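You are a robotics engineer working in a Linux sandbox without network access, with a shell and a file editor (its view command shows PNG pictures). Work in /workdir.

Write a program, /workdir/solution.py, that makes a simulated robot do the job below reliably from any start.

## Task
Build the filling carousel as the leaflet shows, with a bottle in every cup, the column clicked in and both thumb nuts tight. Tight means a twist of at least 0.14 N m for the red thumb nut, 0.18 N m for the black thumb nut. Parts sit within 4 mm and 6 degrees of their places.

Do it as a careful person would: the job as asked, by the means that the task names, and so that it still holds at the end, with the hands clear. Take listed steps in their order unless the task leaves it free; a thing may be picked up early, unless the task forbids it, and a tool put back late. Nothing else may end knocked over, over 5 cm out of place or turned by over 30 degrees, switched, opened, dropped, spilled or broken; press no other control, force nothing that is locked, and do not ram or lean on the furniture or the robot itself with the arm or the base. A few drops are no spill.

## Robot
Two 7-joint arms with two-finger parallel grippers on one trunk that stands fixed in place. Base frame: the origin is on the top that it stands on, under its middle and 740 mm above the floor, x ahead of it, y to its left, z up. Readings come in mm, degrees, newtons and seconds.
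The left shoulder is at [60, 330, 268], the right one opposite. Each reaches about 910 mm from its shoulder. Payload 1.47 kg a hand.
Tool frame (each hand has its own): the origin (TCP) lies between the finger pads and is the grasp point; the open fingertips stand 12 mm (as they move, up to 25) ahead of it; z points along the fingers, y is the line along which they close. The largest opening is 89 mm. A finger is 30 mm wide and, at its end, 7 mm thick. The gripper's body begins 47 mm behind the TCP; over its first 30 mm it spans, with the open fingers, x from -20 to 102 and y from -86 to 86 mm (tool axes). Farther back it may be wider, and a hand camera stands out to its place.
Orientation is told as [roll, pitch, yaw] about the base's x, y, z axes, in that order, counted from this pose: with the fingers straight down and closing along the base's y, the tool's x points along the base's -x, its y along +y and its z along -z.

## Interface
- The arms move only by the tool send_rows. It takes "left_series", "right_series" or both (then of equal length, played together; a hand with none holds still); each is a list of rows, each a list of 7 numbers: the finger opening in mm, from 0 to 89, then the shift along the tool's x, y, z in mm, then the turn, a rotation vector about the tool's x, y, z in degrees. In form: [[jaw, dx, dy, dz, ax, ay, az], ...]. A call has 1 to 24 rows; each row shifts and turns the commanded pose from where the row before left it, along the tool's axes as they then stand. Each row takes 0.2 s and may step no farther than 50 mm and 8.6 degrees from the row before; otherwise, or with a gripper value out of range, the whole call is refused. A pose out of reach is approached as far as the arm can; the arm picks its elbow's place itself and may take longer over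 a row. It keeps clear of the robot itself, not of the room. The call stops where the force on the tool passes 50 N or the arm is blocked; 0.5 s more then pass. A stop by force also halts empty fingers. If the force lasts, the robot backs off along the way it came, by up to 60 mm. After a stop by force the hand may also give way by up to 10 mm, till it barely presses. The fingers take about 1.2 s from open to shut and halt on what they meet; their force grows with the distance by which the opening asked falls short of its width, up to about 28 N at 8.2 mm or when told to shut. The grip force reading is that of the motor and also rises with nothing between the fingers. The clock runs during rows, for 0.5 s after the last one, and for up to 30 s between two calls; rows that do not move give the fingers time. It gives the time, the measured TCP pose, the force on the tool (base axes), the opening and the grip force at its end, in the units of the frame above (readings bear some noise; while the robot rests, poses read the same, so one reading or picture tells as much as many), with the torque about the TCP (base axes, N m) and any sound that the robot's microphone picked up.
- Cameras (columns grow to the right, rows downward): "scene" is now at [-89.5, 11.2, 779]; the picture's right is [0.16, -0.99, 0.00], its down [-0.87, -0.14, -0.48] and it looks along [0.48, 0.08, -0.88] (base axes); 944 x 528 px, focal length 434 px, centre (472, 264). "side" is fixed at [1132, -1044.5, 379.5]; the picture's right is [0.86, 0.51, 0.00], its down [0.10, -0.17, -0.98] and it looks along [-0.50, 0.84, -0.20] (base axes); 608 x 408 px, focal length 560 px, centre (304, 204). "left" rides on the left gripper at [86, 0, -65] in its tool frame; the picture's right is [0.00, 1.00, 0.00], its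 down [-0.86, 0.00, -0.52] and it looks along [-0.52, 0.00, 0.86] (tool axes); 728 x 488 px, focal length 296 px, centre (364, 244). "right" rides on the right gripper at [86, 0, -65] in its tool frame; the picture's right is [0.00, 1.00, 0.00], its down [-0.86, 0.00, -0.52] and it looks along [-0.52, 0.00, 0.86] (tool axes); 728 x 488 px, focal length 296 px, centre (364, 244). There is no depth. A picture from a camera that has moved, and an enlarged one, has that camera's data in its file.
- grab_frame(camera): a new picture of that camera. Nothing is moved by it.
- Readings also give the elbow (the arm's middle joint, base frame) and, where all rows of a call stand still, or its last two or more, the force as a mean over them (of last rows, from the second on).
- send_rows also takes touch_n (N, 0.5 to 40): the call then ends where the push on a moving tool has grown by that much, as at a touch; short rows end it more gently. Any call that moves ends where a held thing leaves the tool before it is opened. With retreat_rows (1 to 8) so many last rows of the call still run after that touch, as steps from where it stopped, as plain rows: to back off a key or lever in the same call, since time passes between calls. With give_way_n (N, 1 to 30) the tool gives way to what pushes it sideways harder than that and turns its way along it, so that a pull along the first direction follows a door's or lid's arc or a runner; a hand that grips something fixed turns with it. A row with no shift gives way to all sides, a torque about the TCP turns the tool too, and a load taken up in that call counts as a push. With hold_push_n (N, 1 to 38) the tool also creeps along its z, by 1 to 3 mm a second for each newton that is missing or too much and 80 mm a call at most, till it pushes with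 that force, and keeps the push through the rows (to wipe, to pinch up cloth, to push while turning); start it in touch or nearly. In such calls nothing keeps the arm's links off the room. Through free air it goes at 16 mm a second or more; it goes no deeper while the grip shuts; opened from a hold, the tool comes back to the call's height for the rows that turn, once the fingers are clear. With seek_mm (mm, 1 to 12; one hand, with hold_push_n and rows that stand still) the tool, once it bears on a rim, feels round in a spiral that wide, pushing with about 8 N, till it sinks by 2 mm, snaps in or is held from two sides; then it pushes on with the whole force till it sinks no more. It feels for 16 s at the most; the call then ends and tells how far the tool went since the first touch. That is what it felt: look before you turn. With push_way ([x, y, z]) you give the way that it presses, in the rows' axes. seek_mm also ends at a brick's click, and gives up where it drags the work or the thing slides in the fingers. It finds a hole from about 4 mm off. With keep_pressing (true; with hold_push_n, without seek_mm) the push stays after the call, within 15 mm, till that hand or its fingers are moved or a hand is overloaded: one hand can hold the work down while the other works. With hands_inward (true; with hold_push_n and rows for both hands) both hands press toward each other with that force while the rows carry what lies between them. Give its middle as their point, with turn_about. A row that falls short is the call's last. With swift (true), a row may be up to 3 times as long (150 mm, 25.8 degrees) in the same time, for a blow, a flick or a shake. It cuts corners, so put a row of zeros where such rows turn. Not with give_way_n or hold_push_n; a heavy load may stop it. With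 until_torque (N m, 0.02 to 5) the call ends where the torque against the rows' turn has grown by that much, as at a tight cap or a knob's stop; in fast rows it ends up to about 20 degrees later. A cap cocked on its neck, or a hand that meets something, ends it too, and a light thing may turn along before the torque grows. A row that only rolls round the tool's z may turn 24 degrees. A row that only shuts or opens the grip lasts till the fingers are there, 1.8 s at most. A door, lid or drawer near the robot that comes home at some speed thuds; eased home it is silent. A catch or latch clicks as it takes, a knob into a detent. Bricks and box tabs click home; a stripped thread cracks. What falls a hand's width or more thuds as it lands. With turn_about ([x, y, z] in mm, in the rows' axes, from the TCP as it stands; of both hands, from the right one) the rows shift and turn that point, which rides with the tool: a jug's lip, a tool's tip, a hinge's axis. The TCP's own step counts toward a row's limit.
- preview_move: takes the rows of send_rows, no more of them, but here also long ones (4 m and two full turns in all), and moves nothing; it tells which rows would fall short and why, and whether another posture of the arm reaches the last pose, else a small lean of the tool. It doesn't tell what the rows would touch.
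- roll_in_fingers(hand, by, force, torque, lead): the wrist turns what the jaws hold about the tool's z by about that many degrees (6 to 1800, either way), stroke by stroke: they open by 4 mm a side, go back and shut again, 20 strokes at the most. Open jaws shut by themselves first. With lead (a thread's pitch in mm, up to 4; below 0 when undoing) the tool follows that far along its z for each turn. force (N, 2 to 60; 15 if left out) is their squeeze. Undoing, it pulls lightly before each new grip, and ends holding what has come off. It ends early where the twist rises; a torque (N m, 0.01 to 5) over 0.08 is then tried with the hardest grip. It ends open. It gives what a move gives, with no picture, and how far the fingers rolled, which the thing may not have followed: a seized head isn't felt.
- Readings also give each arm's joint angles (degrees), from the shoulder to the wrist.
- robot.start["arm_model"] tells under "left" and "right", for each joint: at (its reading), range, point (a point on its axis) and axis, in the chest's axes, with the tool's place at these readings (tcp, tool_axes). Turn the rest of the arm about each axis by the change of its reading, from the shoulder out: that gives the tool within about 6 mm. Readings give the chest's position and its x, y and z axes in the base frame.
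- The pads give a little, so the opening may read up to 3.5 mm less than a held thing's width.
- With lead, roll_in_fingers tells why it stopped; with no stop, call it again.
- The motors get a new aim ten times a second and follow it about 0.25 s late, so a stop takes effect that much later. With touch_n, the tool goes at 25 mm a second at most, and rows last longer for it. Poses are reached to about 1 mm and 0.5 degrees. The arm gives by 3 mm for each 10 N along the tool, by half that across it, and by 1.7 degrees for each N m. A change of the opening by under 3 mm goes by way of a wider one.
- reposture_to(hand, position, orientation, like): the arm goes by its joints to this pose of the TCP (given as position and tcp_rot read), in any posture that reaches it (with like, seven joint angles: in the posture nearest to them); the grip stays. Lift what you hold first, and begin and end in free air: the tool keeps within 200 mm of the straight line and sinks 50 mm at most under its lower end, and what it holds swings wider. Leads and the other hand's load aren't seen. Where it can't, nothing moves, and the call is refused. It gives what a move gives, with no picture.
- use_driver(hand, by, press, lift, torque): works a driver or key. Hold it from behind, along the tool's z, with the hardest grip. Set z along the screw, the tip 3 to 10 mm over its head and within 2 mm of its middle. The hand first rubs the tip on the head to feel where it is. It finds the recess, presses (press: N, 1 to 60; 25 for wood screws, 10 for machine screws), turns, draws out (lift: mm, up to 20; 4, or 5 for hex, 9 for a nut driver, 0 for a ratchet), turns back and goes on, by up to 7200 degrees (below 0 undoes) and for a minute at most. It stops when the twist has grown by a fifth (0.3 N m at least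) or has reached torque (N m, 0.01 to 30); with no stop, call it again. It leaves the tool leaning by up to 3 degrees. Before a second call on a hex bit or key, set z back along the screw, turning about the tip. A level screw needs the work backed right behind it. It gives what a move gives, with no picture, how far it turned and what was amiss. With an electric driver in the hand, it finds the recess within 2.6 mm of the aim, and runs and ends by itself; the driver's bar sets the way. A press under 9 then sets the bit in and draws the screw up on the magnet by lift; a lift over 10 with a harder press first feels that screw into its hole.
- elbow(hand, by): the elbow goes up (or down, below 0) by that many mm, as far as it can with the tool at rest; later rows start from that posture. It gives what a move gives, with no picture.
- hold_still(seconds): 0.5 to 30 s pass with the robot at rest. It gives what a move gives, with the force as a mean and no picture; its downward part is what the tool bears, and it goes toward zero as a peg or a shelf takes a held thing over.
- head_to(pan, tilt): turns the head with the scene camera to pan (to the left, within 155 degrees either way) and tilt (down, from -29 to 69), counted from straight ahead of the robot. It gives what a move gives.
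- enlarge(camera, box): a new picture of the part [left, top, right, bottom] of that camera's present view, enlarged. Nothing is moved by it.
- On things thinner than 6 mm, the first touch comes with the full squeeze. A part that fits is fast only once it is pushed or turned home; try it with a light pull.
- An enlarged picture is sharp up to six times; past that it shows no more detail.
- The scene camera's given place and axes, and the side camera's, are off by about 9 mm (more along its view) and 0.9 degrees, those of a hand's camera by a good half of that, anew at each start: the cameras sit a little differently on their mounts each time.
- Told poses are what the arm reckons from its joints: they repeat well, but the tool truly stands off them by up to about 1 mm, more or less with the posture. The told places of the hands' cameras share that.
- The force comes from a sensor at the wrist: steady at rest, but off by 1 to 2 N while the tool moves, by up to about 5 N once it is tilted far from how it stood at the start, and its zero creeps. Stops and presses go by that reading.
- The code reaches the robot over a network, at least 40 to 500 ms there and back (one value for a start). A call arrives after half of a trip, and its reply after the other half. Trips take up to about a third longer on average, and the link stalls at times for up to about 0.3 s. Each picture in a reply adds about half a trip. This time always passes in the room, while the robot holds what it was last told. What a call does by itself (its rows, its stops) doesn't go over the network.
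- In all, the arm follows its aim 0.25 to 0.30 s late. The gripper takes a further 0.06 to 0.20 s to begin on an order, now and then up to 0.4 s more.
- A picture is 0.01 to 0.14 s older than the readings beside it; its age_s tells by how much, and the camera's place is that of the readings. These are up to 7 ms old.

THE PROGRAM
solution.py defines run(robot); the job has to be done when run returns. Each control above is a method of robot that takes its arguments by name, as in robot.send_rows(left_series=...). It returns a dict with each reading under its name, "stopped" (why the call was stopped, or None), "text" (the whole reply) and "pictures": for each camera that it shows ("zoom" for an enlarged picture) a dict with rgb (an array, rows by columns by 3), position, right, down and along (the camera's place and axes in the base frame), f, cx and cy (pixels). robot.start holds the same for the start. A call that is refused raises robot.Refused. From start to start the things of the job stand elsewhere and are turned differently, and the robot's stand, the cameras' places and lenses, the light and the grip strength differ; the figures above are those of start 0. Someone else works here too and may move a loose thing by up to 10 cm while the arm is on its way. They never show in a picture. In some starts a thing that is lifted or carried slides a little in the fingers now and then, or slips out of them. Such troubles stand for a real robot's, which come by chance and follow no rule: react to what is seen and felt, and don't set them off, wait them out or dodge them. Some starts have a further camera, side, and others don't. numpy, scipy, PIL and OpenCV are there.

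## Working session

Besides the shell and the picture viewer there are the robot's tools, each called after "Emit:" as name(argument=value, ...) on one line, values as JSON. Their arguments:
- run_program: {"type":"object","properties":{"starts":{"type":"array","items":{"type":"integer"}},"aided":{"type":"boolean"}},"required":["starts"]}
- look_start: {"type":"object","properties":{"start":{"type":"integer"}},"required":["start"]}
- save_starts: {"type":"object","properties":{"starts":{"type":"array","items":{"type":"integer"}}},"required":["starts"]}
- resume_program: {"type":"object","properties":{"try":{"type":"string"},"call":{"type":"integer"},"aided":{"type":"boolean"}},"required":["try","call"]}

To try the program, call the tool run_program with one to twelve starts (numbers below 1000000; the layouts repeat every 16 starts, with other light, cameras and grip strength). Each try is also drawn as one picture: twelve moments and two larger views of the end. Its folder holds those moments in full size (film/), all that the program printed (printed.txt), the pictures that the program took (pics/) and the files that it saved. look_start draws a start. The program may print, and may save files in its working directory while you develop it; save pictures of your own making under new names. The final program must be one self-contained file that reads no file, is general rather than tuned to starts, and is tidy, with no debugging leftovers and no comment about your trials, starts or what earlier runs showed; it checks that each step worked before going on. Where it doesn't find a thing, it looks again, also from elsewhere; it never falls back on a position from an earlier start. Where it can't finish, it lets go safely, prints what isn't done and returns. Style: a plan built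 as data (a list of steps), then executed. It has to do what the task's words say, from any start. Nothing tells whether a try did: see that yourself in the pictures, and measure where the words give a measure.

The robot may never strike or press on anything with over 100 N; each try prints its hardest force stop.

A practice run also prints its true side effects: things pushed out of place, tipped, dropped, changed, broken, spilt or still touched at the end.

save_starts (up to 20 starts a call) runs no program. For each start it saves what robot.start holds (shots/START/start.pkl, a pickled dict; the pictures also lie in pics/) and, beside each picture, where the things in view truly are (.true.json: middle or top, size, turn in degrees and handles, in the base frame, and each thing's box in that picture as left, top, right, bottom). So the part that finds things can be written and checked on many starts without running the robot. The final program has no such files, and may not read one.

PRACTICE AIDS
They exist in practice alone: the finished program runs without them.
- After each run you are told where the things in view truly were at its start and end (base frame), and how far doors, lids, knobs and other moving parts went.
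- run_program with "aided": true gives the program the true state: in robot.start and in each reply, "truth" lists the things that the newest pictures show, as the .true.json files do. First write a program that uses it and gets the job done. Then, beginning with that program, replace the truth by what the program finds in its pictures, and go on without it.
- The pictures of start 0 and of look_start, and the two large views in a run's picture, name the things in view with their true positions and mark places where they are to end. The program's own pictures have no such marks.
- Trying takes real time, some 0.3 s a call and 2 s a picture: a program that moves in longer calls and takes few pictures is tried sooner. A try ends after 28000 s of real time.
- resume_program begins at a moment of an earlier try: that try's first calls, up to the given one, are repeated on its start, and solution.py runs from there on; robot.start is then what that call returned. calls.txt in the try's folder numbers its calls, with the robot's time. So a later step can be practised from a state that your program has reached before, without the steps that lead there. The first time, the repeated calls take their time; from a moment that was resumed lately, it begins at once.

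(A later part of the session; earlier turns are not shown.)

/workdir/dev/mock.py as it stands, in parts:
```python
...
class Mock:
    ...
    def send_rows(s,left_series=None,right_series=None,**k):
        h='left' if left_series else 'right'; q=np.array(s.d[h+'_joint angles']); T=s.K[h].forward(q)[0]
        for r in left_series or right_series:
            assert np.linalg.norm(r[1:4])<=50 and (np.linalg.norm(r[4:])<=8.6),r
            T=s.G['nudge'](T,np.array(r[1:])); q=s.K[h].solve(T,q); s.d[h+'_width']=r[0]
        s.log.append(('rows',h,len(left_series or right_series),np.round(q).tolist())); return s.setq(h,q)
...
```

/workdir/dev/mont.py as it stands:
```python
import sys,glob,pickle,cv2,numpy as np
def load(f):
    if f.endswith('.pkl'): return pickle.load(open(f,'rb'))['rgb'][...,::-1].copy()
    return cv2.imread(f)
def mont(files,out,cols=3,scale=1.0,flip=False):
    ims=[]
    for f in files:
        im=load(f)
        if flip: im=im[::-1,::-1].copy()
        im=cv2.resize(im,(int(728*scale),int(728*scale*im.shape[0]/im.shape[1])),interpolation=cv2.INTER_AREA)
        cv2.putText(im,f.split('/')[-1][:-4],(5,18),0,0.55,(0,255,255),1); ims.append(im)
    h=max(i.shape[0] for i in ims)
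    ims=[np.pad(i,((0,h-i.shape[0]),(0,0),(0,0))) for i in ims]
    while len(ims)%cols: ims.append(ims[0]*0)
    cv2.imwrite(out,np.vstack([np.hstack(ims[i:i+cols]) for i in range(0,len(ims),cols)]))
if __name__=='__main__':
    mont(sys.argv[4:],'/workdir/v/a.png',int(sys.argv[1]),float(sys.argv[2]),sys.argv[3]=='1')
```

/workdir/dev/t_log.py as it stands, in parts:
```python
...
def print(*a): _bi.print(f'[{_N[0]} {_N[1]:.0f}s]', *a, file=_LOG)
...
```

```bash
cd /workdir && cut -c1-520 runs/013_start3/log.txt | grep -v "touch_n': 7} |  |" | sed 's/the force on the tool changed by as much as was asked/TOUCH/' | head -150
```

```text
[55 73s] survey 25cpu [] [array([ 1.2,  4.2, 14.4, -0.1, -0. , -0.1]), array([-2.3,  0. , -7.5, -0.2, -0.1, -0. ])]
[55 73s] == thrust ring [ 369. -330.   16.] t0 right cost 2.6 w40 slant 0/0 tip [ 0.   0.  -0.5] 1cpu
[59 101s]   track [ 0.4  0.5 -0.5  0.  -0.   0. ] 0.88 1.00
[61 102s]   track [ 0.2  0.3  0.  -0.  -0.   0.3] 0.82 1.00
[63 105s]    send_rows r {'touch_n': 7} | right joints allow a turn about the tool's z of: [350.0, -40.0] | F [-0.4  0.3  0.5] M [-0.04, -0.05, 0.0] w 60.1 at [ 370.1 -328.6   36.8]
[67 111s]   hold [ 0.1 -0.7 -0.4  0.2 -0.4 -0. ] w 40.0
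[68 111s]   base [-0.  -0.1 -0.1] onto [-0.  -0.1  0.  -0.   0.  -0.1]
[70 116s]    send_rows r {'touch_n': 6} | right joints allow a turn about the tool's z of: [340.0, -80.0] / stopped in row 2 (right hand): TOUCH; the commanded pose now lies on the row's line, as far along as the tool got | F [-0.4  0.5  1.2] M [-0.09, -0.08, 0.0] w 40.0 at [414.9   4.7  36.9]
[70 116s] short -2.1
[73 119s] seated [-0.   0.   0.4 -0.2  0.1 -0. ] [0.8 0.8]
[73 119s] == turntable [ 510. -360.   26.] t0 right cost 2.9 w30 slant 0/0 tip [-0.  0. 16.] 0cpu
[81 130s]   track [-0.   2.8  0.7  0.  -0.   0.1] 0.83 0.98
[83 132s]   track [ 0.1 -0.1  0.1  0.   0.   0. ] 0.78 0.84
[85 135s]    send_rows r {'touch_n': 7} | right joints allow a turn about the tool's z of: [350.0, -40.0] | F [-0.3  0.4  0.8] M [-0.06, -0.05, 0.0] w 40.0 at [ 510.  -357.3   53.1]
[89 141s]   hold [ 0.1 -1.   0.2 -0.   0.3  0.2] w 29.5
[90 141s]   base [ 0.4  1.7 -0. ] onto [ 0.4  1.7 -0.  -0.  -0.  -0. ]
[92 145s]    send_rows r {'touch_n': 6} | right joints allow a turn about the tool's z of: [300.0, -90.0] / stopped in row 2 (right hand): TOUCH; the commanded pose now lies on the row's line, as far along as the tool got | F [-0.8  0.   1.2] M [-0.14, -0.06, 0.01] w 29.5 at [414.8   6.   59.9]
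[92 145s] short 0.0
[95 148s] seated [-0.4  0.1  0.   0.2  0.2 -0.2] [0.8 0.9]
[95 148s] == red thumb nut [ 427. -159.   12.] t0 right cost 3.5 w27.3 slant 0/0 tip [-0.   0.   2.5] 1cpu
[99 154s]   track [-0.7  1.2 -0.   0.   0.  -0. ] 0.89 1.00
[101 156s]   track [ 0.1  0.1 -0.  -0.   0.  -0.2] 0.83 1.00
[103 159s]    send_rows r {'touch_n': 7} | right joints allow a turn about the tool's z of: [330.0, -70.0] | F [-0.1  0.5  0.5] M [-0.08, -0.02, 0.01] w 33.8 at [ 426.4 -157.5   31.4]
[107 164s]   hold [-1.  -0.4 -0.1  0.1  1.1  0. ] w 27.7
[108 164s]   base [-0.2 -0.9  0.3] onto [-0.2 -0.9  0.  -0.   0.   0.3]
[110 167s]    send_rows r {'touch_n': 6} | right joints allow a turn about the tool's z of: [300.0, -90.0] / stopped in row 1 (right hand): TOUCH; the commanded pose now lies on the row's line, as far along as the tool got | F [-0.1  0.8  0.8] M [-0.15, -0.04, -0.03] w 27.7 at [413.4   5.7  84.8]
[110 167s] short 7.7
[111 233s]    roll_in_fingers r {'by': 1800, 'force': 15, 'torque': 0.21, 'lead': 1.25} | fingers rolled: 1180.0 / strokes: 7 | F [-0.5  0.7  0.5] M [-0.11, -0.06, 0.0] w 41.8 at [414.    5.4  79.2]
[114 236s] seated [ 0.6 -0.4  3.4 -2.3 -0.4 -0. ] [0.8 1. ]
[114 236s] == index pin [ 392. -404.   23.] t0 right cost 4.0 w16 slant 0/0 tip [ 6.  10.4 25.5] 1cpu
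[117 241s]   track [-0.2  1.4 -0.6  0.   0.  -1.1] 0.77 1.00
[119 242s]   track [-0.3  0.2  0.  -0.  -0.   0.3] 0.77 1.00
[121 245s]    send_rows r {'touch_n': 7} | right joints allow a turn about the tool's z of: [70.0, -280.0] | F [-0.2  0.5  0.5] M [-0.08, -0.03, 0.01] w 35.6 at [ 397.  -391.4   50.7]
[126 258s]   hold [-0.5 -0.5  0.6  0.1  0.2 -0.1] w 15.8
[127 258s]   base [-0.5 -0.2 -0.2] onto [-0.5 -0.2  0.  -0.   0.  -0.2]
[129 262s]    send_rows r {'touch_n': 6} | right joints allow a turn about the tool's z of: [350.0, -70.0] / stopped in row 1 (right hand): TOUCH; the commanded pose now lies on the row's line, as far along as the tool got | F [-0.7  0.6  1.4] M [-0.11, 0.0, 0.01] w 15.8 at [498.    5.1  54.1]
[129 262s] short 1.5
[132 264s] seated [ 0.1 -0.3  2.7 -0.6  0.1 -0. ] [0.8 0.8]
[134 269s] == bottle [571. 117.  40.] t0 left cost 1.3 w19.2 slant 0/0 tip [ 0. -0. 67.] 1cpu
[138 275s]   track [-2.6  0.5  0.4  0.  -0.   0.5] 0.74 1.00
[140 277s]   track [ 0.1 -0.2 -0.   0.  -0.  -0.3] 0.75 1.00
[142 280s]    send_rows l {'touch_n': 7} | left joints allow a turn about the tool's z of: [140.0, -280.0] | F [-0.2 -0.5  0.3] M [0.07, -0.02, 0.01] w 38.9 at [567.7 117.1  91.9]
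[146 284s]   hold [ 0.6 -0.1  0.3  0.5  0.1  0. ] w 18.7
[148 284s]   base [1.1 0.2 0.5] onto [ 1.4  1.  -0.5 -0.1 -0.1  0.2]
[150 288s]    send_rows l {'touch_n': 6} | left joints allow a turn about the tool's z of: [120.0, -240.0] | F [-0.6  0.   3. ] M [0.04, 0.08, 0.0] w 18.7 at [461.   31.6 114.7]
[150 288s] short -1.1
[153 291s] seated [ 0.7 -1.  -1.6 -0.6 -0.  -0. ] [0.8 0.9]
[153 291s] == bottle [349. 542.  40.] t0 left cost 1.4 w19.2 slant 0/0 tip [-0.  0. 67.] 1cpu
[157 296s]   track [ 1.1  0.2 -0.5  0.  -0.  -0.4] 0.76 1.00
[159 298s]   track [-0.1  0.3  0.  -0.  -0.  -1.2] 0.75 1.00
[161 301s]    send_rows l {'touch_n': 7} | left joints allow a turn about the tool's z of: [90.0, -300.0] | F [-0.3 -0.2  0. ] M [0.04, -0.03, 0.01] w 38.9 at [350.  541.8  91.4]
[165 308s]   hold [-0.2  0.7  0.2  0.   0.2 -0. ] w 19.1
[167 308s]   base [0.  0.7 0.1] onto [-0.1 -0.1 -0.1  0.1 -0.  -0.2]
[169 312s]    send_rows l {'touch_n': 6} | left joints allow a turn about the tool's z of: [130.0, -210.0] | F [-0.6  0.3  2.7] M [0.0, 0.01, 0.01] w 19.1 at [415.8  57.2 114. ]
[169 312s] short -1.5
[172 314s] seated [ 0.4 -0.8 -1.4 -0.5 -0.   0.4] [0.8 0.9]
[172 314s] == bottle [346. 373.  44.] t0 left cost 1.4 w19.2 slant 0/0 tip [ 0. -0. 67.] 1cpu
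[175 318s]   track [-0.   1.   0.   0.  -0.  -0.2] 0.76 1.00
[177 319s]   track [ 0.1  0.  -0.   0.  -0.  -0.2] 0.72 1.00
[179 322s]    send_rows l {'touch_n': 7} | left joints allow a turn about the tool's z of: [130.0, -310.0] | F [-0.6 -0.4  0.2] M [0.06, -0.09, 0.01] w 39.2 at [346.2 373.9  95.7]
[183 329s]   hold [-0.2  0.   0.2  0.1 -0.2 -0. ] w 19.1
[185 329s]   base [ 0.   0.6 -0. ] onto [ 0.1  0.1  0.   0.1  0.1 -0.2]
[187 333s]    send_rows l {'touch_n': 6} | left joints allow a turn about the tool's z of: [140.0, -200.0] / stopped in row 1 (left hand): TOUCH; the commanded pose now lies on the row's line, as far along as the tool got | F [-0.3 -0.1  1.3] M [0.02, -0.03, 0.01] w 19.1 at [371.   31.3 114.3]
[187 333s] short -1.2
[190 336s] seated [ 0.2 -1.1 -1.3 -0.6 -0.1  0.3] [0.7 0.9]
[190 336s] == bottle [331. 250.  44.] t0 left cost 1.3 w19.2 slant 0/0 tip [ 0.  0. 67.] 1cpu
[193 340s]   track [ 0.2  0.6  0.   0.  -0.  -0.7] 0.76 1.00
[195 341s]   track [ 0.3  0.4 -0.  -0.   0.   0.2] 0.74 1.00
[197 344s]    send_rows l {'touch_n': 7} | left joints allow a turn about the tool's z of: [170.0, -270.0] | F [-0.3 -0.4  0. ] M [0.06, -0.06, -0.01] w 38.9 at [331.9 250.8  95.9]
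[201 351s]   hold [ 0.1  0.4 -0.1  0.1 -0.   0. ] w 19.1
[203 351s]   base [-0.6 -0.6  0.1] onto [-0.3 -0.1  0.1 -0.1 -0.   0.2]
[205 354s]    send_rows l {'touch_n': 6} | left joints allow a turn about the tool's z of: [140.0, -220.0] | F [-0.7  0.   3. ] M [0.14, -0.01, 0.03] w 19.1 at [370.4 -21.  114.1]
[205 354s] short -1.2
[208 357s] seated [ 0.8 -1.1 -1.  -0.5  0.  -0.3] [0.7 0.9]
[208 357s] == bottle [197. 276.  40.] t0 left cost 3.7 w19.2 slant 15/15 tip [ 0. -0. 67.] 1cpu
[212 364s]   track [-0.8  1.  -0.2  0.   0.   0.4] 0.74 1.00
[214 365s]   track [-0.1 -0.1 -0.   0.   0.   0.1] 0.74 1.00
[216 368s]    send_rows l {'touch_n': 7} | left joints allow a turn about the tool's z of: [190.0, -130.0] | F [ 0.2 -0.6  0.6] M [0.08, -0.01, -0.02] w 38.9 at [202.3 278.   91. ]
[221 378s]   hold [-0.4 -0.4 -0.2  0.7  0.2 -0.1] w 19.1
[223 378s]   base [-0.1  0.2 -0.1] onto [-0.1  0.1 -0.1  0.   0.   1.2]
[225 382s]    send_rows l {'touch_n': 6} | left joints allow a turn about the tool's z of: [150.0, -240.0] | F [-0.7 -0.2  3.1] M [0.12, 0.01, 0.02] w 19.1 at [418.  -53.5 113.2]
[225 382s] short -0.9
[228 384s] seated [ 0.2  0.9 -0.6  0.1 -0.2 -0.5] [0.7 0.9]
[228 384s] == bottle [177. 333.  40.] t0 left cost 3.3 w19.2 slant 15/15 tip [ 0.  0. 67.] 1cpu
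[233 392s]   track [-0.6  1.5 -0.3  0.  -0.   0. ] 0.72 1.00
[235 394s]   track [ 0.  -0.  -0.   0.  -0.  -0.3] 0.71 1.00
[237 397s]    send_rows l {'touch_n': 7} | left joints allow a turn about the tool's z of: [50.0, -70.0] | F [-0.1 -0.5 -0.1] M [0.07, -0.01, -0.01] w 38.9 at [182.4 333.5  91.2]
[244 408s]   hold [ 0.5 -0.1 -0.1  0.4  0.3 -0.1] w 18.7
[246 408s]   base [ 1.2 -0.1  0.3] onto [ 0.1 -0.  -0.  -0.  -0.   0.4]
[248 411s]    send_rows l {'touch_n': 6} | left joints allow a turn about the tool's z of: [190.0, -220.0] | F [-1.   0.   3.8] M [0.11, 0.02, -0.01] w 18.7 at [464.  -24.4 113.6]
[248 411s] short -0.9
[251 414s] seated [-0.2  0.6 -0.4  0.  -0.1  0.1] [0.7 0.9]
[253 419s] == column [ 299. -248.   23.] t92 right cost 9.7 w16 slant 47/45 tip [ 4.   0.  62.5] 0cpu
[258 430s]   track [ 0.8 -0.8 -5.5 -1.1  1.2 -0.2] 0.70 1.00
[260 431s]   track [ 0.1  1.9  2.5 -0.2 -1.4  0. ] 0.67 0.94
[262 436s]    send_rows r {'touch_n': 7} | right joints allow a turn about the tool's z of: [10.0, -340.0] | F [-0.9  1.2 -0.4] M [-0.17, -0.09, 0.09] w 35.6 at [ 299.6 -238.2   33. ]
[268 446s]   hold [ 0.9 -0.5 -1.4  0.2 -0.3 -0.1] w 15.8
[269 446s]   base [-4.8 -0.8 -1. ] onto [-4.8 -0.8 -0.  -0.   0.  -1. ]
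[271 449s]    send_rows r {'touch_n': 6} | right joints allow a turn about the tool's z of: [230.0, -110.0] / stopped in row 1 (right hand): TOUCH; the commanded pose now lies on the row's line, as far along as the tool got | F [-0.4  0.9 -0.6] M [0.03, 0.0, 0.03] w 15.8 at [400.2 119.8 106.6]
[271 449s] short 11.4
[272 453s]    send_rows r {'hold_push_n': 25, 'seek_mm': 4, 'push_way': [0.71, -0.01, 0.71]} | right joints allow a turn about the tool's z of: [230.0, -120.0] / the right tool went since the first touch: [1.2, 0.4, -12.0] / heard: snap / stopped in row 6 (right hand): it sank and bears again, or is held from two sides; the commanded pose is now the measured one | F [-1.1 -0.6  0.6] M [0.04, -0.22, 0.06] w 15.8 at [401.5 120.8  93.3]
[272 453s] short -1.9
[275 456s] seated [ 2.8  0.2 -0.3 -0.1 -1.6 -0.4] [0.6 0.8]
[275 456s] == spacer tube [586. -45.  35.] t0 right cost 4.2 w24 slant 0/0 tip [-12.    0.   47.5] 0cpu
[280 465s]   track [-1.8 -2.4  0.2 -0.   0.  -4.8] 0.92 1.00
[282 467s]   track [-0.   0.1 -0.1  0.   0.  -0.6] 0.92 1.00
[284 470s]    send_rows r {'touch_n': 7} | right joints allow a turn about the tool's z of: [40.0, -360.0] | F [-0.8  0.5  0.7] M [-0.07, -0.12, 0.01] w 44.3 at [575.  -55.   72.1]
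[289 484s]   hold [-1.8 -0.8  1.   0.2  0.9  0.1] w 24.1
[291 484s]   base [ 2.3 -1.   0.3] onto [ 2.6 -0.5 -0.  -0.2 -0.3 -0.2]
[293 491s]    send_rows r {'touch_n': 6} | right joints allow a turn about the tool's z of: [340.0, -80.0] | F [1.4 0.1 5. ] M [-0.14, -0.02, 0.03] w 24.1 at [400.2 119.9 122.3]
[293 491s] short -0.4
[296 495s] seated [ 1.  -0.1 -1.2  0.   0.5  0.7] [0.8 0.8]
[299 500s] == funnel arm [549. 449.  22.] t8 left cost 3.4 w25.6 slant 8/0 tip [ 0.  0. 14.] 0cpu
[302 504s]   track [ 1.3 -1.   4.8 -7.6  1.5  0.4] 0.84 1.00
[304 506s]   track [-0.2 -0.  -0.1 -2.3  0.2  0.3] 0.81 1.00
[306 509s]    send_rows l {'touch_n': 7} | left joints allow a turn about the tool's z of: [100.0, -270.0] | F [ 0.3  0.1 -0.2] M [-0.04, 0.04, 0.0] w 44.6 at [522.7 471.5  44. ]
[310 516s]   hold [-0.2  0.2 -0.  -0.   0.5 -0.1] w 25.9
[311 516s]   base [2.  2.2 0.5] onto [ 2.   2.2 -0.  -0.  -0.   0.5]
[313 520s]    send_rows l {'touch_n': 6} | left joints allow a turn about the tool's z of: [120.0, -230.0] / stopped in row 2 (left hand): TOUCH; the commanded pose now lies on the row's line, as far along as the tool got | F [-0.6 -0.3  1.1] M [0.06, 0.01, 0.01] w 25.9 at [414.6 120.1 159.4]
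[313 520s] short 0.8
[316 523s] seated [ 0.1 -0.4  1.2 -0.2 -1.9  0. ] [0.9 0.9]
[317 526s] == black thumb nut [293. -75.   8.] t0 right cost 3.6 w27.3 slant 0/0 tip [0. 0. 4.] 1cpu
[321 532s]   track [-1.3  0.3 -0.2 -0.   0.   0.2] 0.63 1.00
[323 534s]   track [ 0.1 -0.1  0.   0.   0.  -0.7] 0.71 1.00
[325 537s]    send_rows r {'touch_n': 7} | right joints allow a turn about the tool's z of: [210.0, -130.0] | F [-0.6  0.7  0.5] M [-0.1, -0.09, 0.01] w 33.8 at [292.1 -74.6  28.8]
[329 542s]   hold [-0.4 -0.1  0.2 -0.   1.1  0. ] w 28.1
[331 542s]   base [-1.4 -1.4 -0.4] onto [-0.9 -1.4 -0.1 -0.2  0.  -0.6]
[333 546s]    send_rows r {'touch_n': 6} | right joints allow a turn about the tool's z of: [220.0, -170.0] / stopped in row 1 (right hand): TOUCH; the commanded pose now lies on the row's line, as far along as the tool got | F [-0.9 -0.1  0.9] M [-0.06, -0.09, 0.01] w 28.1 at [413.9 120.3 185.4]
[333 546s] short 6.9
[334 613s]    roll_in_fingers r {'by': 1800, 'force': 15, 'torque': 0.26, 'lead': 1.25} | fingers rolled: 1100.0 / strokes: 7 | F [-0.7  0.6  0.2] M [-0.08, -0.1, 0.0] w 41.8 at [413.6 120.6 180.1]
[337 615s] seated [ 0.8 -0.2  2.5 -1.5  0.9 -0.2] [0.8 1. ]
[340 623s] == funnel [456. 243.  33.] t0 left cost 0.9 w51.3 slant 0/0 tip [-0.  -0.  47.5] 1cpu
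[343 629s]   track [-1.1  1.2 -0.3  0.  -0.  -1.9] 0.85 1.00
[345 630s]   track [-0.  -0.   0.1  0.   0.   1. ] 0.82 0.96
[347 633s]    send_rows l {'touch_n': 7} | left joints allow a turn about the tool's z of: [120.0, -230.0] | F [ 0.3 -0.4  0. ] M [0.05, 0.04, 0.01] w 71.3 at [454.5 244.6  73.6]
[351 640s]   hold [ 0.7  0.4 -0.7  0.   0.2  0. ] w 50.8
[353 640s]   base [1.4 1.2 0.4] onto [ 1.2  1.3 -0.1  0.1  0.   0.3]
[355 644s]    send_rows l {'touch_n': 6} | left joints allow a turn about the tool's z of: [120.0, -220.0] / stopped in row 1 (left hand): TOUCH; the commanded pose now lies on the row's line, as far along as the tool got | F [-0.1  0.3  2. ] M [0.05, 0.01, 0.0] w 50.8 at [415.3  58.4 182.8]
[355 644s] short 7.3
[356 648s]    send_rows l {'hold_push_n': 10, 'seek_mm': 4, 'push_way': [0.0, 0.0, 1.0]} | left joints allow a turn about the tool's z of: [120.0, -220.0] / the left tool went since the first touch: [-0.2, -1.3, -10.6] / stopped in row 6 (left hand): it sank and bears again, or is held from two sides; the commanded pose is now the measured one | F [-0.4  1.   3.2] M [0.1, 0.03, 0.0] w 50.8 at [415.6  57.  171.6]
[356 648s] short -3.9
[359 651s] seated [-0.3  1.2 -3.7  1.2  0.6  0.4] [0.9 1. ]
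[359 651s] == strainer [532. 317.  13.] t0 left cost 3.1 w52 slant 0/0 tip [-0.  -0.   8.5] 1cpu
[363 657s]   track [-0.1 -0.4 -0.2  0.  -0.   1.3] 0.83 1.00
[365 658s]   track [-0.1 -0.   0.   0.  -0.   1.4] 0.81 1.00
[367 661s]    send_rows l {'touch_n': 7} | left joints allow a turn about the tool's z of: [130.0, -310.0] | F [ 0.  -0.3  0.1] M [0.04, -0.01, 0.01] w 71.6 at [531.9 317.5  35.2]
[371 668s]   hold [ 0.8  0.6  0.1 -0.  -0.2  0. ] w 51.5
[373 668s]   base [-0.  -0.4  0.1] onto [ 0.  -0.5 -0.1  0.   0.  -0.1]
[375 671s]    send_rows l {'touch_n': 6} | left joints allow a turn about the tool's z of: [120.0, -220.0] | F [-0.8 -0.3  3.7] M [0.14, 0.05, 0.02] w 51.5 at [416.3  57.3 187.4]
[375 671s] short -1.8
```

View /workdir/runs/013_start3/film.png

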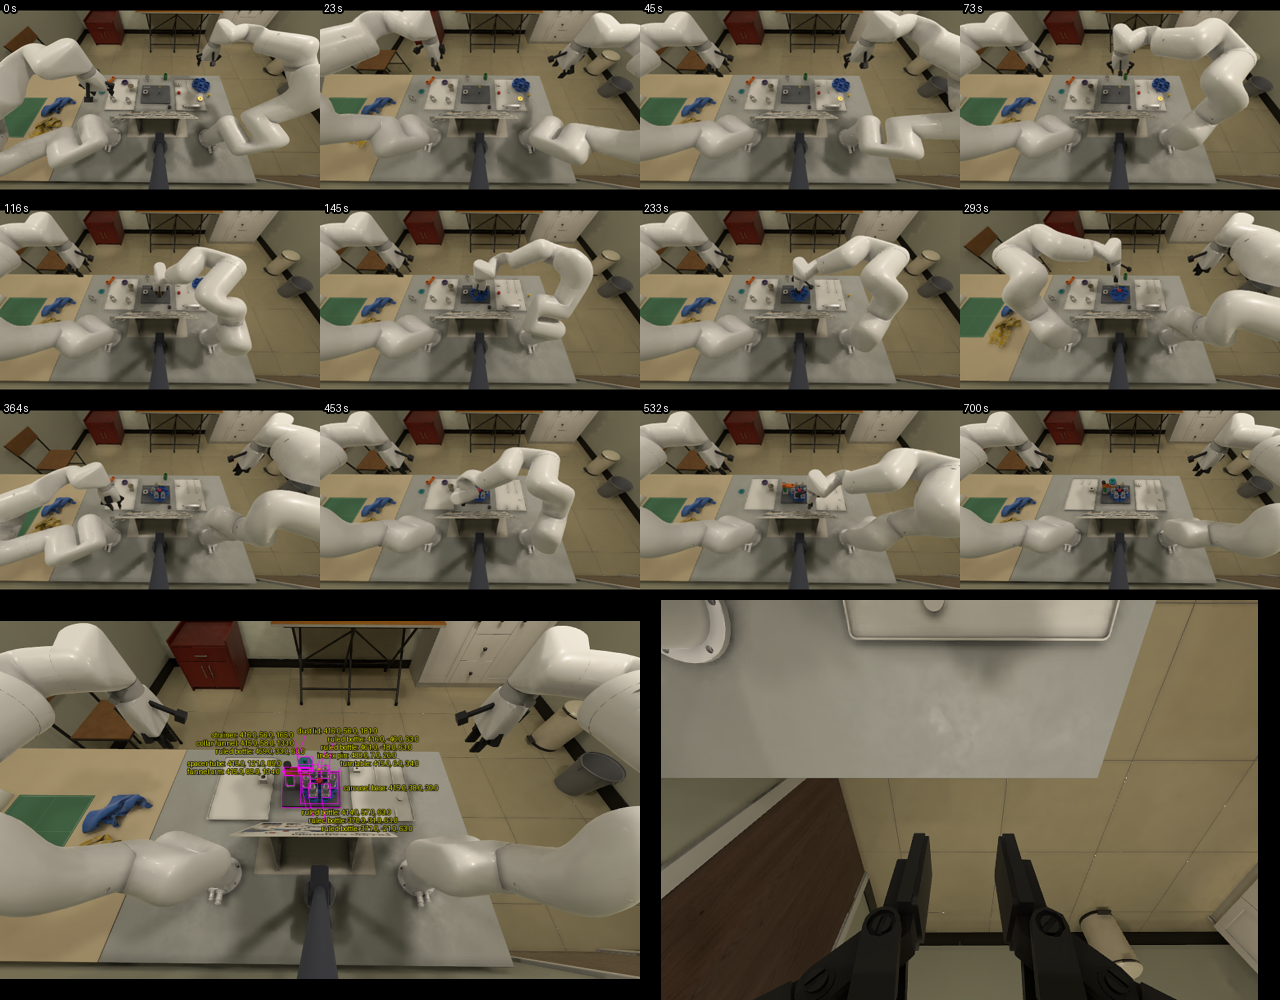

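```bash
cd /workdir && ls runs/013_start3 runs/013_start3/film; grep -n "roll" runs/013_start3/calls.txt | cut -c1-400; sed -n 108,113p runs/013_start3/calls.txt | cut -c1-200; tail -12 runs/013_start3/log.txt | cut -c1-200; du -sh runs/013_start3; df -h . | tail -1; python3 dev/mont.py 3 0.7 1 runs/013_start3/views/{114,132,275,337,359,396}.png 2>&1 | tail -1; ls runs/013_start3/views | grep png | sort -n | tail -3
```

```text
runs/013_start3:
calls.txt
film
film.png
log.txt
pics
printed.txt
solution.py
views

runs/013_start3/film:
00_0s.png
01_23s.png
02_45s.png
03_73s.png
04_116s.png
05_145s.png
06_233s.png
07_293s.png
08_364s.png
09_453s.png
10_532s.png
11_700s.png
111:111 233.1 s roll_in_fingers
334:334 612.6 s roll_in_fingers
108 164.1 s grab_frame
109 165.4 s send_rows
110 166.7 s send_rows
111 233.1 s roll_in_fingers
112 234.4 s send_rows
113 235.8 s send_rows
[375 671s]    send_rows l {'touch_n': 6} | left joints allow a turn about the tool's z of: [120.0, -220.0] | F [-0.8 -0.3  3.7] M [0.14, 0.05, 0.02] w 51.5 at [416.3  57.3 187.4]
[375 671s] short -1.8
[378 674s] seated [ 0.8  0.  -1.9  1.6 -0.2  0.1] [0.8 1. ]
[378 674s] == lid [438. 505.  13.] t0 left cost 1.8 w14 slant 0/0 tip [-0.  0. 11.] 0cpu
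[382 680s]   track [ 0.7 -0.4 -0.1  0.  -0.   0.4] 0.87 1.00
[384 682s]   track [-0.1 -0.  -0.   0.   0.  -0.1] 0.83 0.98
[386 685s]    send_rows l {'touch_n': 7} | left joints allow a turn about the tool's z of: [50.0, -340.0] | F [ 0.1 -0.3  0.1] M [0.03, 0.01, 0.02] w 33.5 at [438.7 504.5  36. ]
[390 692s]   hold [-0.7  0.4 -0.1 -0.1 -0.3  0. ] w 14.0
[392 692s]   base [-0.1  0.3 -0.1] onto [ 0.7 -0.9 -0.3  0.1  0.  -0.4]
[394 696s]    send_rows l {'touch_n': 6} | left joints allow a turn about the tool's z of: [120.0, -220.0] | F [-0.3  0.2  2.9] M [0.13, 0.03, 0.01] w 14.0 at [415.9  55.2 204.1]
[394 696s] short -1.7
[397 698s] seated [-0.2 -0.2 -1.3  2.   0.   0.1] [0.8 1. ]
104M	runs/013_start3
/dev/vda        252G  2.6G   79G   4% /
TypeError: 'NoneType' object is not subscriptable
391.png
392.png
397.png
```

```bash
cd /workdir && python3 dev/mont.py 3 0.7 1 runs/013_start3/views/{114,132,275,337,359,397}.png
```

```text
(no output)
```

View /workdir/v/a.png

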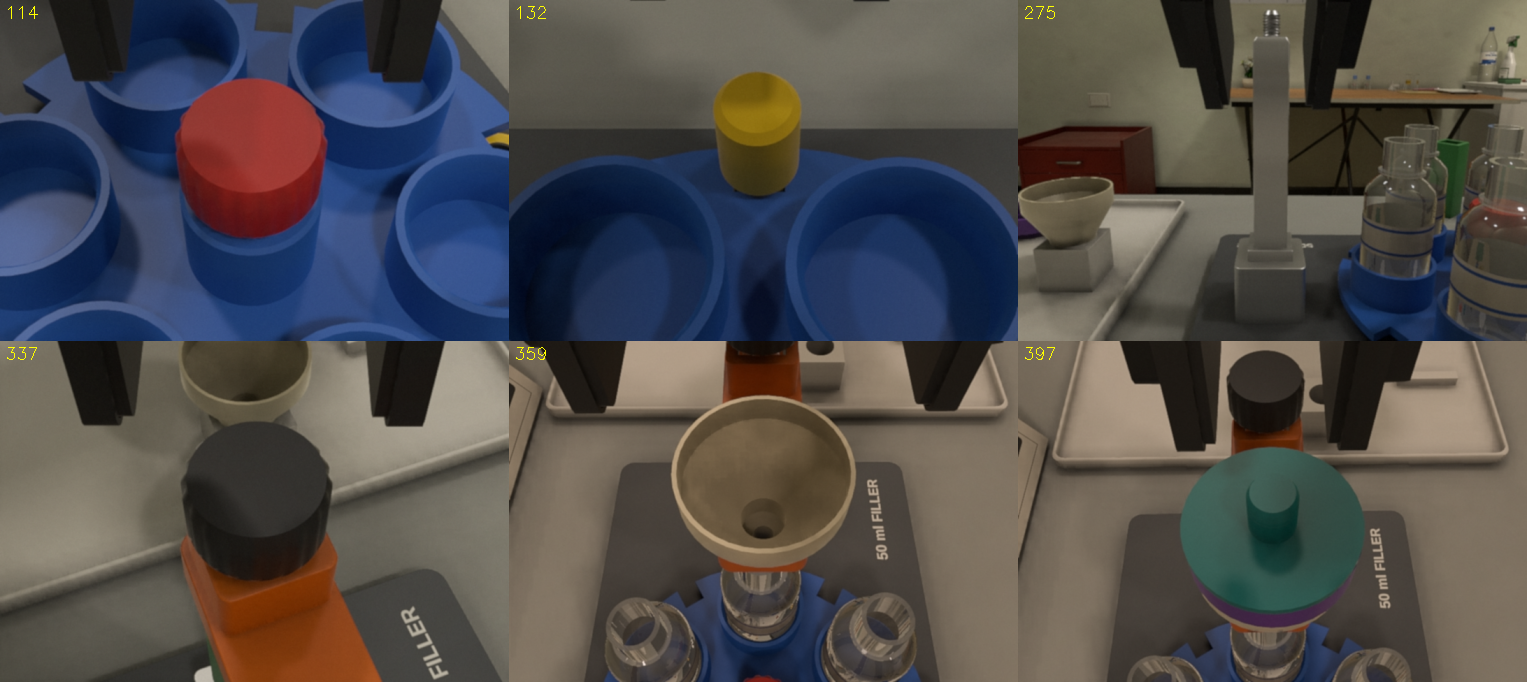

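```bash
cd /workdir && cat > solution.py <<'E'
def run(robot):
    print([k for k in robot.start])
    def show(r): print(' / '.join(l for l in r['text'].split('\n') if not l.startswith(('left','chest','head','right_joint','right_elb'))), '|', r['stopped'], [k for k in r if not k.startswith(('left','right','chest'))])
    for k in range(3):
        r=robot.roll_in_fingers(hand='right',by=1800,force=15,torque=0.21,lead=1.25); show(r)
        if r['stopped']: break
    show(robot.send_rows(right_series=[[0,0,0,0,0,0,0]]))
    show(robot.hold_still(seconds=0.5))
    show(robot.send_rows(right_series=[[0,0,0,0,0,0,1]]*20,until_torque=0.2))
    show(robot.hold_still(seconds=0.5))
    show(robot.send_rows(right_series=[[0,0,0,0,0,0,1]]*10))
    show(robot.send_rows(right_series=[[36,0,0,0,0,0,0]]))
E
```

```text
(no output)
```

Emit:
resume_program(try="013_start3", call=111)

```text
start 3: the program ran to its end; ended at 329 s after 8 calls; force stops 0; side effects: none; picture: runs/014_start3/film.png
truly, at the start (base frame, mm): carousel base middle [415.0, 38.0, 30.0], turned 90.0 degrees; thrust ring middle [370.0, -327.0, 16.0], turned 90.0 degrees; turntable middle [510.0, -357.0, 27.0], turned -86.0 degrees; index pin middle [393.0, -401.0, 22.0], turned -11.0 degrees; ruled bottle middle [350.0, 542.0, 40.0], turned 43.0 degrees; ruled bottle middle [346.0, 374.0, 44.0], turned -20.0 degrees; ruled bottle middle [177.0, 335.0, 40.0], turned -92.0 degrees; ruled bottle middle [332.0, 251.0, 44.0], turned 133.0 degrees; ruled bottle middle [196.0, 277.0, 40.0], turned 175.0 degrees; ruled bottle middle [568.0, 117.0, 40.0], turned -122.0 degrees; spacer tube middle [585.0, -45.0, 35.0], turned -139.0 degrees; funnel arm middle [549.0, 448.0, 26.0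], turned 149.0 degrees; collar funnel middle [455.0, 243.0, 35.0], turned 90.0 degrees; strainer middle [532.0, 317.0, 13.0], turned -13.0 degrees; dust lid middle [439.0, 504.0, 13.0], turned -75.0 degrees; square column middle [300.0, -247.0, 22.0], turned 70.0 degrees
truly, at the end (base frame, mm): carousel base middle [415.0, 38.0, 30.0], turned 90.0 degrees; thrust ring middle [415.0, 6.0, 17.0], turned 92.0 degrees; turntable middle [415.0, 6.0, 34.0], turned -90.0 degrees; index pin middle [393.0, -401.0, 22.0], turned -11.0 degrees; ruled bottle middle [350.0, 542.0, 40.0], turned 43.0 degrees; ruled bottle middle [346.0, 374.0, 44.0], turned -20.0 degrees; ruled bottle middle [177.0, 335.0, 40.0], turned -92.0 degrees; ruled bottle middle [332.0, 251.0, 44.0], turned 133.0 degrees; ruled bottle middle [196.0, 277.0, 40.0], turned 175.0 degrees; ruled bottle middle [568.0, 117.0, 40.0], turned -122.0 degrees; spacer tube middle [585.0, -45.0, 35.0], turned -139.0 degrees; funnel arm middle [549.0, 448.0, 26.0], turned 149.0 degrees; collar funnel middle [455.0, 243.0, 35.0], turned 90.0 degrees; strainer middle [532.0, 317.0, 13.0], turned -13.0 degrees; dust lid middle [439.0, 504.0, 13.0], turned -75.0 degrees; square column middle [300.0, -247.0, 22.0], turned -62.0 degrees
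s: 3 / stopped: the twist at the wrist rose to the torque asked for | the twist at the wrist rose to the torque asked for ['stopped', 'text', 'time_s', 'head pan, tilt', 'fingers rolled', 'strokes', 'pictures']
time_s: 321.1 / right_position: [414.5, 5.2, 75.7] / right_tcp_rot: [0.4, -0.3, 156.9] / right_force: [-0.3, 0.5, 0.5] / right_mean force: [-0.22, 0.62, 0.39] / right_moment: [-0.09, -0.04, 0.01] / right_width: 28.1 / right_grasp_force: 27.8 / right joints allow a turn about the tool's z of: [110.0, -280.0] | None ['stopped', 'text', 'time_s', 'head pan, tilt', 'pictures']
time_s: 322.2 / right_position: [414.5, 5.2, 75.7] / right_tcp_rot: [0.4, -0.3, 156.9] / right_force: [-0.1, 0.7, 0.4] / right_mean force: [-0.17, 0.61, 0.41] / right_moment: [-0.09, -0.03, 0.0] / right_width: 28.1 / right_grasp_force: 28.0 | None ['stopped', 'text', 'time_s', 'head pan, tilt', 'pictures']
time_s: 323.3 / right_position: [414.6, 5.2, 75.7] / right_tcp_rot: [0.4, -0.3, 156.3] / right_force: [-0.2, 0.6, 0.4] / right_moment: [-0.07, -0.03, -0.17] / right_width: 28.1 / right_grasp_force: 28.0 / right joints allow a turn about the tool's z of: [110.0, -280.0] / stopped in row 3 (right hand): the torque grew by the amount asked; the commanded pose is now the measured one | stopped in row 3 (right hand): the torque grew by the amount asked; the commanded pose is now the measured one ['stopped', 'text', 'time_s', 'head pan, tilt', 'stopped in row 3 (right hand)', 'pictures']
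time_s: 324.5 / right_position: [414.6, 5.2, 75.7] / right_tcp_rot: [0.6, -0.2, 156.4] / right_force: [0.5, 1.0, 0.4] / right_mean force: [0.09, 0.78, 0.43] / right_moment: [-0.17, 0.05, -0.16] / right_width: 28.1 / right_grasp_force: 28.2 | None ['stopped', 'text', 'time_s', 'head pan, tilt', 'pictures']
time_s: 327.2 / right_position: [414.1, 5.3, 75.6] / right_tcp_rot: [0.5, -0.4, 147.1] / right_force: [0.0, 0.6, 0.6] / right_moment: [-0.07, -0.03, 0.24] / right_width: 28.1 / right_grasp_force: 27.8 / right joints allow a turn about the tool's z of: [100.0, -290.0] | None ['stopped', 'text', 'time_s', 'head pan, tilt', 'pictures']
time_s: 328.5 / right_position: [414.1, 5.3, 75.5] / right_tcp_rot: [0.5, -0.4, 146.6] / right_force: [-0.2, 0.6, 0.6] / right_mean force: [-0.22, 0.55, 0.54] / right_moment: [-0.08, -0.04, 0.0] / right_width: 35.6 / right_grasp_force: 0.1 / right joints allow a turn about the tool's z of: [100.0, -290.0] | None ['stopped', 'text', 'time_s', 'head pan, tilt', 'pictures']
```

```bash
cd /workdir && head -4 runs/014_start3/printed.txt | cut -c1-900
```

```text
['stopped', 'text', 'time_s', 'left_position', 'left_tcp_rot', 'left_force', 'left_mean force', 'left_moment', 'left_width', 'left_grasp_force', 'left_joint angles', 'left_elbow', 'right_position', 'right_tcp_rot', 'right_force', 'right_mean force', 'right_moment', 'right_width', 'right_grasp_force', 'right_joint angles', 'right_elbow', 'chest position', 'chest axes', 'head pan, tilt', 'fingers rolled', 'strokes', 'pictures', 'arm_model']
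time_s: 295.7 / right_position: [414.0, 5.7, 76.1] / right_tcp_rot: [0.2, 0.4, 63.8] / right_force: [0.0, 0.6, 0.4] / right_mean force: [-0.07, 0.7, 0.37] / right_moment: [-0.09, 0.0, 0.01] / right_width: 41.8 / right_grasp_force: 0.1 / fingers rolled: 900.0 / strokes: 6 | None ['stopped', 'text', 'time_s', 'head pan, tilt', 'fingers rolled', 'strokes', 'pictures']
time_s: 319.5 / right_position: [414.4, 5.2, 75.6] / right_tcp_rot: [0.4, -0.3, 156.9] / right_force: [-0.2, 0.7, 0.4] / right_mean force: [-0.18, 0.68, 0.35] / right_moment: [-0.1, -0.03, 0.0] / right_width: 41.8 / right_grasp_force: 0.1 / fingers rolled: 83.0 / strokes: 3 / stopped: the twist at the wrist rose to the torque asked for | the twist at the wrist rose to the torque asked for ['stopped', 'text', 'time_s', 'head pan, tilt', 'fingers rolled', 'strokes', 'pictures']
time_s: 321.1 / right_position: [414.5, 5.2, 75.7] / right_tcp_rot: [0.4, -0.3, 156.9] / right_force: [-0.3, 0.5, 0.5] / right_mean force: [-0.22, 0.62, 0.39] / right_moment: [-0.09, -0.04, 0.01] / right_width: 28.1 / right_grasp_force: 27.8 / right joints allow a turn about the tool's z of: [110.0, -280.0] | None ['stopped', 'text', 'time_s', 'head pan, tilt', 'pictures']
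```

```bash
cd /workdir && tail -9 runs/014_start3/calls.txt; cat > solution.py <<'E'
def run(robot):
    def go(n,a,jaw=0):
        r=robot.send_rows(right_series=[[jaw,0,0,0,0,0,a]]*n); return (r['right_tcp_rot'][2],r['right_moment'][2])+tuple(l for l in r['text'].split('\n') if 'heard' in l)
    go(1,0); print('undo',[go(2,-0.5) for k in range(14)])
    print('do',[go(2,1) for k in range(22)])
    go(1,0,40)
    r=robot.roll_in_fingers(hand='right',by=360,force=15,torque=0.5,lead=1.5); print(r['stopped'],r['fingers rolled'],r['strokes'],[l for l in r['text'].split('\n') if 'heard' in l])
    go(1,0); print('undo',[go(2,-0.5) for k in range(14)])
E
```

```text
111 233.1 s roll_in_fingers
112 295.7 s roll_in_fingers
113 319.5 s roll_in_fingers
114 321.1 s send_rows
115 322.2 s hold_still
116 323.3 s send_rows
117 324.5 s hold_still
118 327.2 s send_rows
119 328.5 s send_rows
```

Emit:
resume_program(try="014_start3", call=113)

```text
start 3: the program ran to its end; ended at 413 s after 54 calls; force stops 0; side effects: fill hub nut is still touched; picture: runs/015_start3/film.png
truly, at the start (base frame, mm): carousel base middle [415.0, 38.0, 30.0], turned 90.0 degrees; thrust ring middle [370.0, -327.0, 16.0], turned 90.0 degrees; turntable middle [510.0, -357.0, 27.0], turned -86.0 degrees; index pin middle [393.0, -401.0, 22.0], turned -11.0 degrees; ruled bottle middle [350.0, 542.0, 40.0], turned 43.0 degrees; ruled bottle middle [346.0, 374.0, 44.0], turned -20.0 degrees; ruled bottle middle [177.0, 335.0, 40.0], turned -92.0 degrees; ruled bottle middle [332.0, 251.0, 44.0], turned 133.0 degrees; ruled bottle middle [196.0, 277.0, 40.0], turned 175.0 degrees; ruled bottle middle [568.0, 117.0, 40.0], turned -122.0 degrees; spacer tube middle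 [585.0, -45.0, 35.0], turned -139.0 degrees; funnel arm middle [549.0, 448.0, 26.0], turned 149.0 degrees; collar funnel middle [455.0, 243.0, 35.0], turned 90.0 degrees; strainer middle [532.0, 317.0, 13.0], turned -13.0 degrees; dust lid middle [439.0, 504.0, 13.0], turned -75.0 degrees; square column middle [300.0, -247.0, 22.0], turned 70.0 degrees
truly, at the end (base frame, mm): carousel base middle [415.0, 38.0, 30.0], turned 90.0 degrees; turntable middle [415.0, 6.0, 34.0], turned -90.0 degrees; index pin middle [393.0, -401.0, 22.0], turned -11.0 degrees; ruled bottle middle [350.0, 542.0, 40.0], turned 43.0 degrees; ruled bottle middle [346.0, 374.0, 44.0], turned -20.0 degrees; ruled bottle middle [177.0, 335.0, 40.0], turned -92.0 degrees; ruled bottle middle [332.0, 251.0, 44.0], turned 133.0 degrees; ruled bottle middle [196.0, 277.0, 40.0], turned 175.0 degrees; ruled bottle middle [568.0, 117.0, 40.0], turned -122.0 degrees; spacer tube middle [585.0, -45.0, 35.0], turned -139.0 degrees; funnel arm middle [549.0, 448.0, 26.0], turned 149.0 degrees; collar funnel middle [455.0, 243.0, 35.0], turned 90.0 degrees; strainer middle [532.0, 317.0, 13.0], turned -13.0 degrees; dust lid middle [439.0, 504.0, 13.0], turned -75.0 degrees; square column middle [300.0, -247.0, 22.0], turned -62.0 degrees; red thumb nut middle [415.0, 6.0, 58.0], turned -7.0 degrees
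undo [(157.7, -0.2), (158.6, -0.2), (159.6, -0.19), (160.7, -0.14), (161.5, -0.18), (162.5, -0.2), (163.4, -0.23), (164.6, -0.22), (165.3, -0.2), (166.6, -0.21), (167.4, -0.18), (168.4, -0.2), (169.7, -0.15), (170.4, -0.21)]
do [(169.1, 0.2), (167.2, 0.23), (165.4, 0.2), (163.4, 0.22), (161.6, 0.21), (159.4, 0.24), (157.7, 0.27), (155.8, 0.33), (153.5, 0.32), (151.3, 0.29), (149.6, 0.27), (147.3, 0.23), (145.4, 0.21), (143.4, 0.18), (141.3, 0.2), (139.4, 0.26), (137.8, 0.31), (135.7, 0.34), (133.8, 0.37), (131.8, 0.33), (129.6, 0.3), (127.3, 0.26)]
None 360.0 3 []
undo [(128.3, -0.24), (129.1, -0.23), (130.3, -0.22), (131.3, -0.19), (132.3, -0.17), (133.5, -0.12), (134.4, -0.15), (135.6, -0.13), (136.3, -0.18), (137.4, -0.2), (138.4, -0.2), (139.2, -0.24), (140.5, -0.24), (141.2, -0.21)]
```

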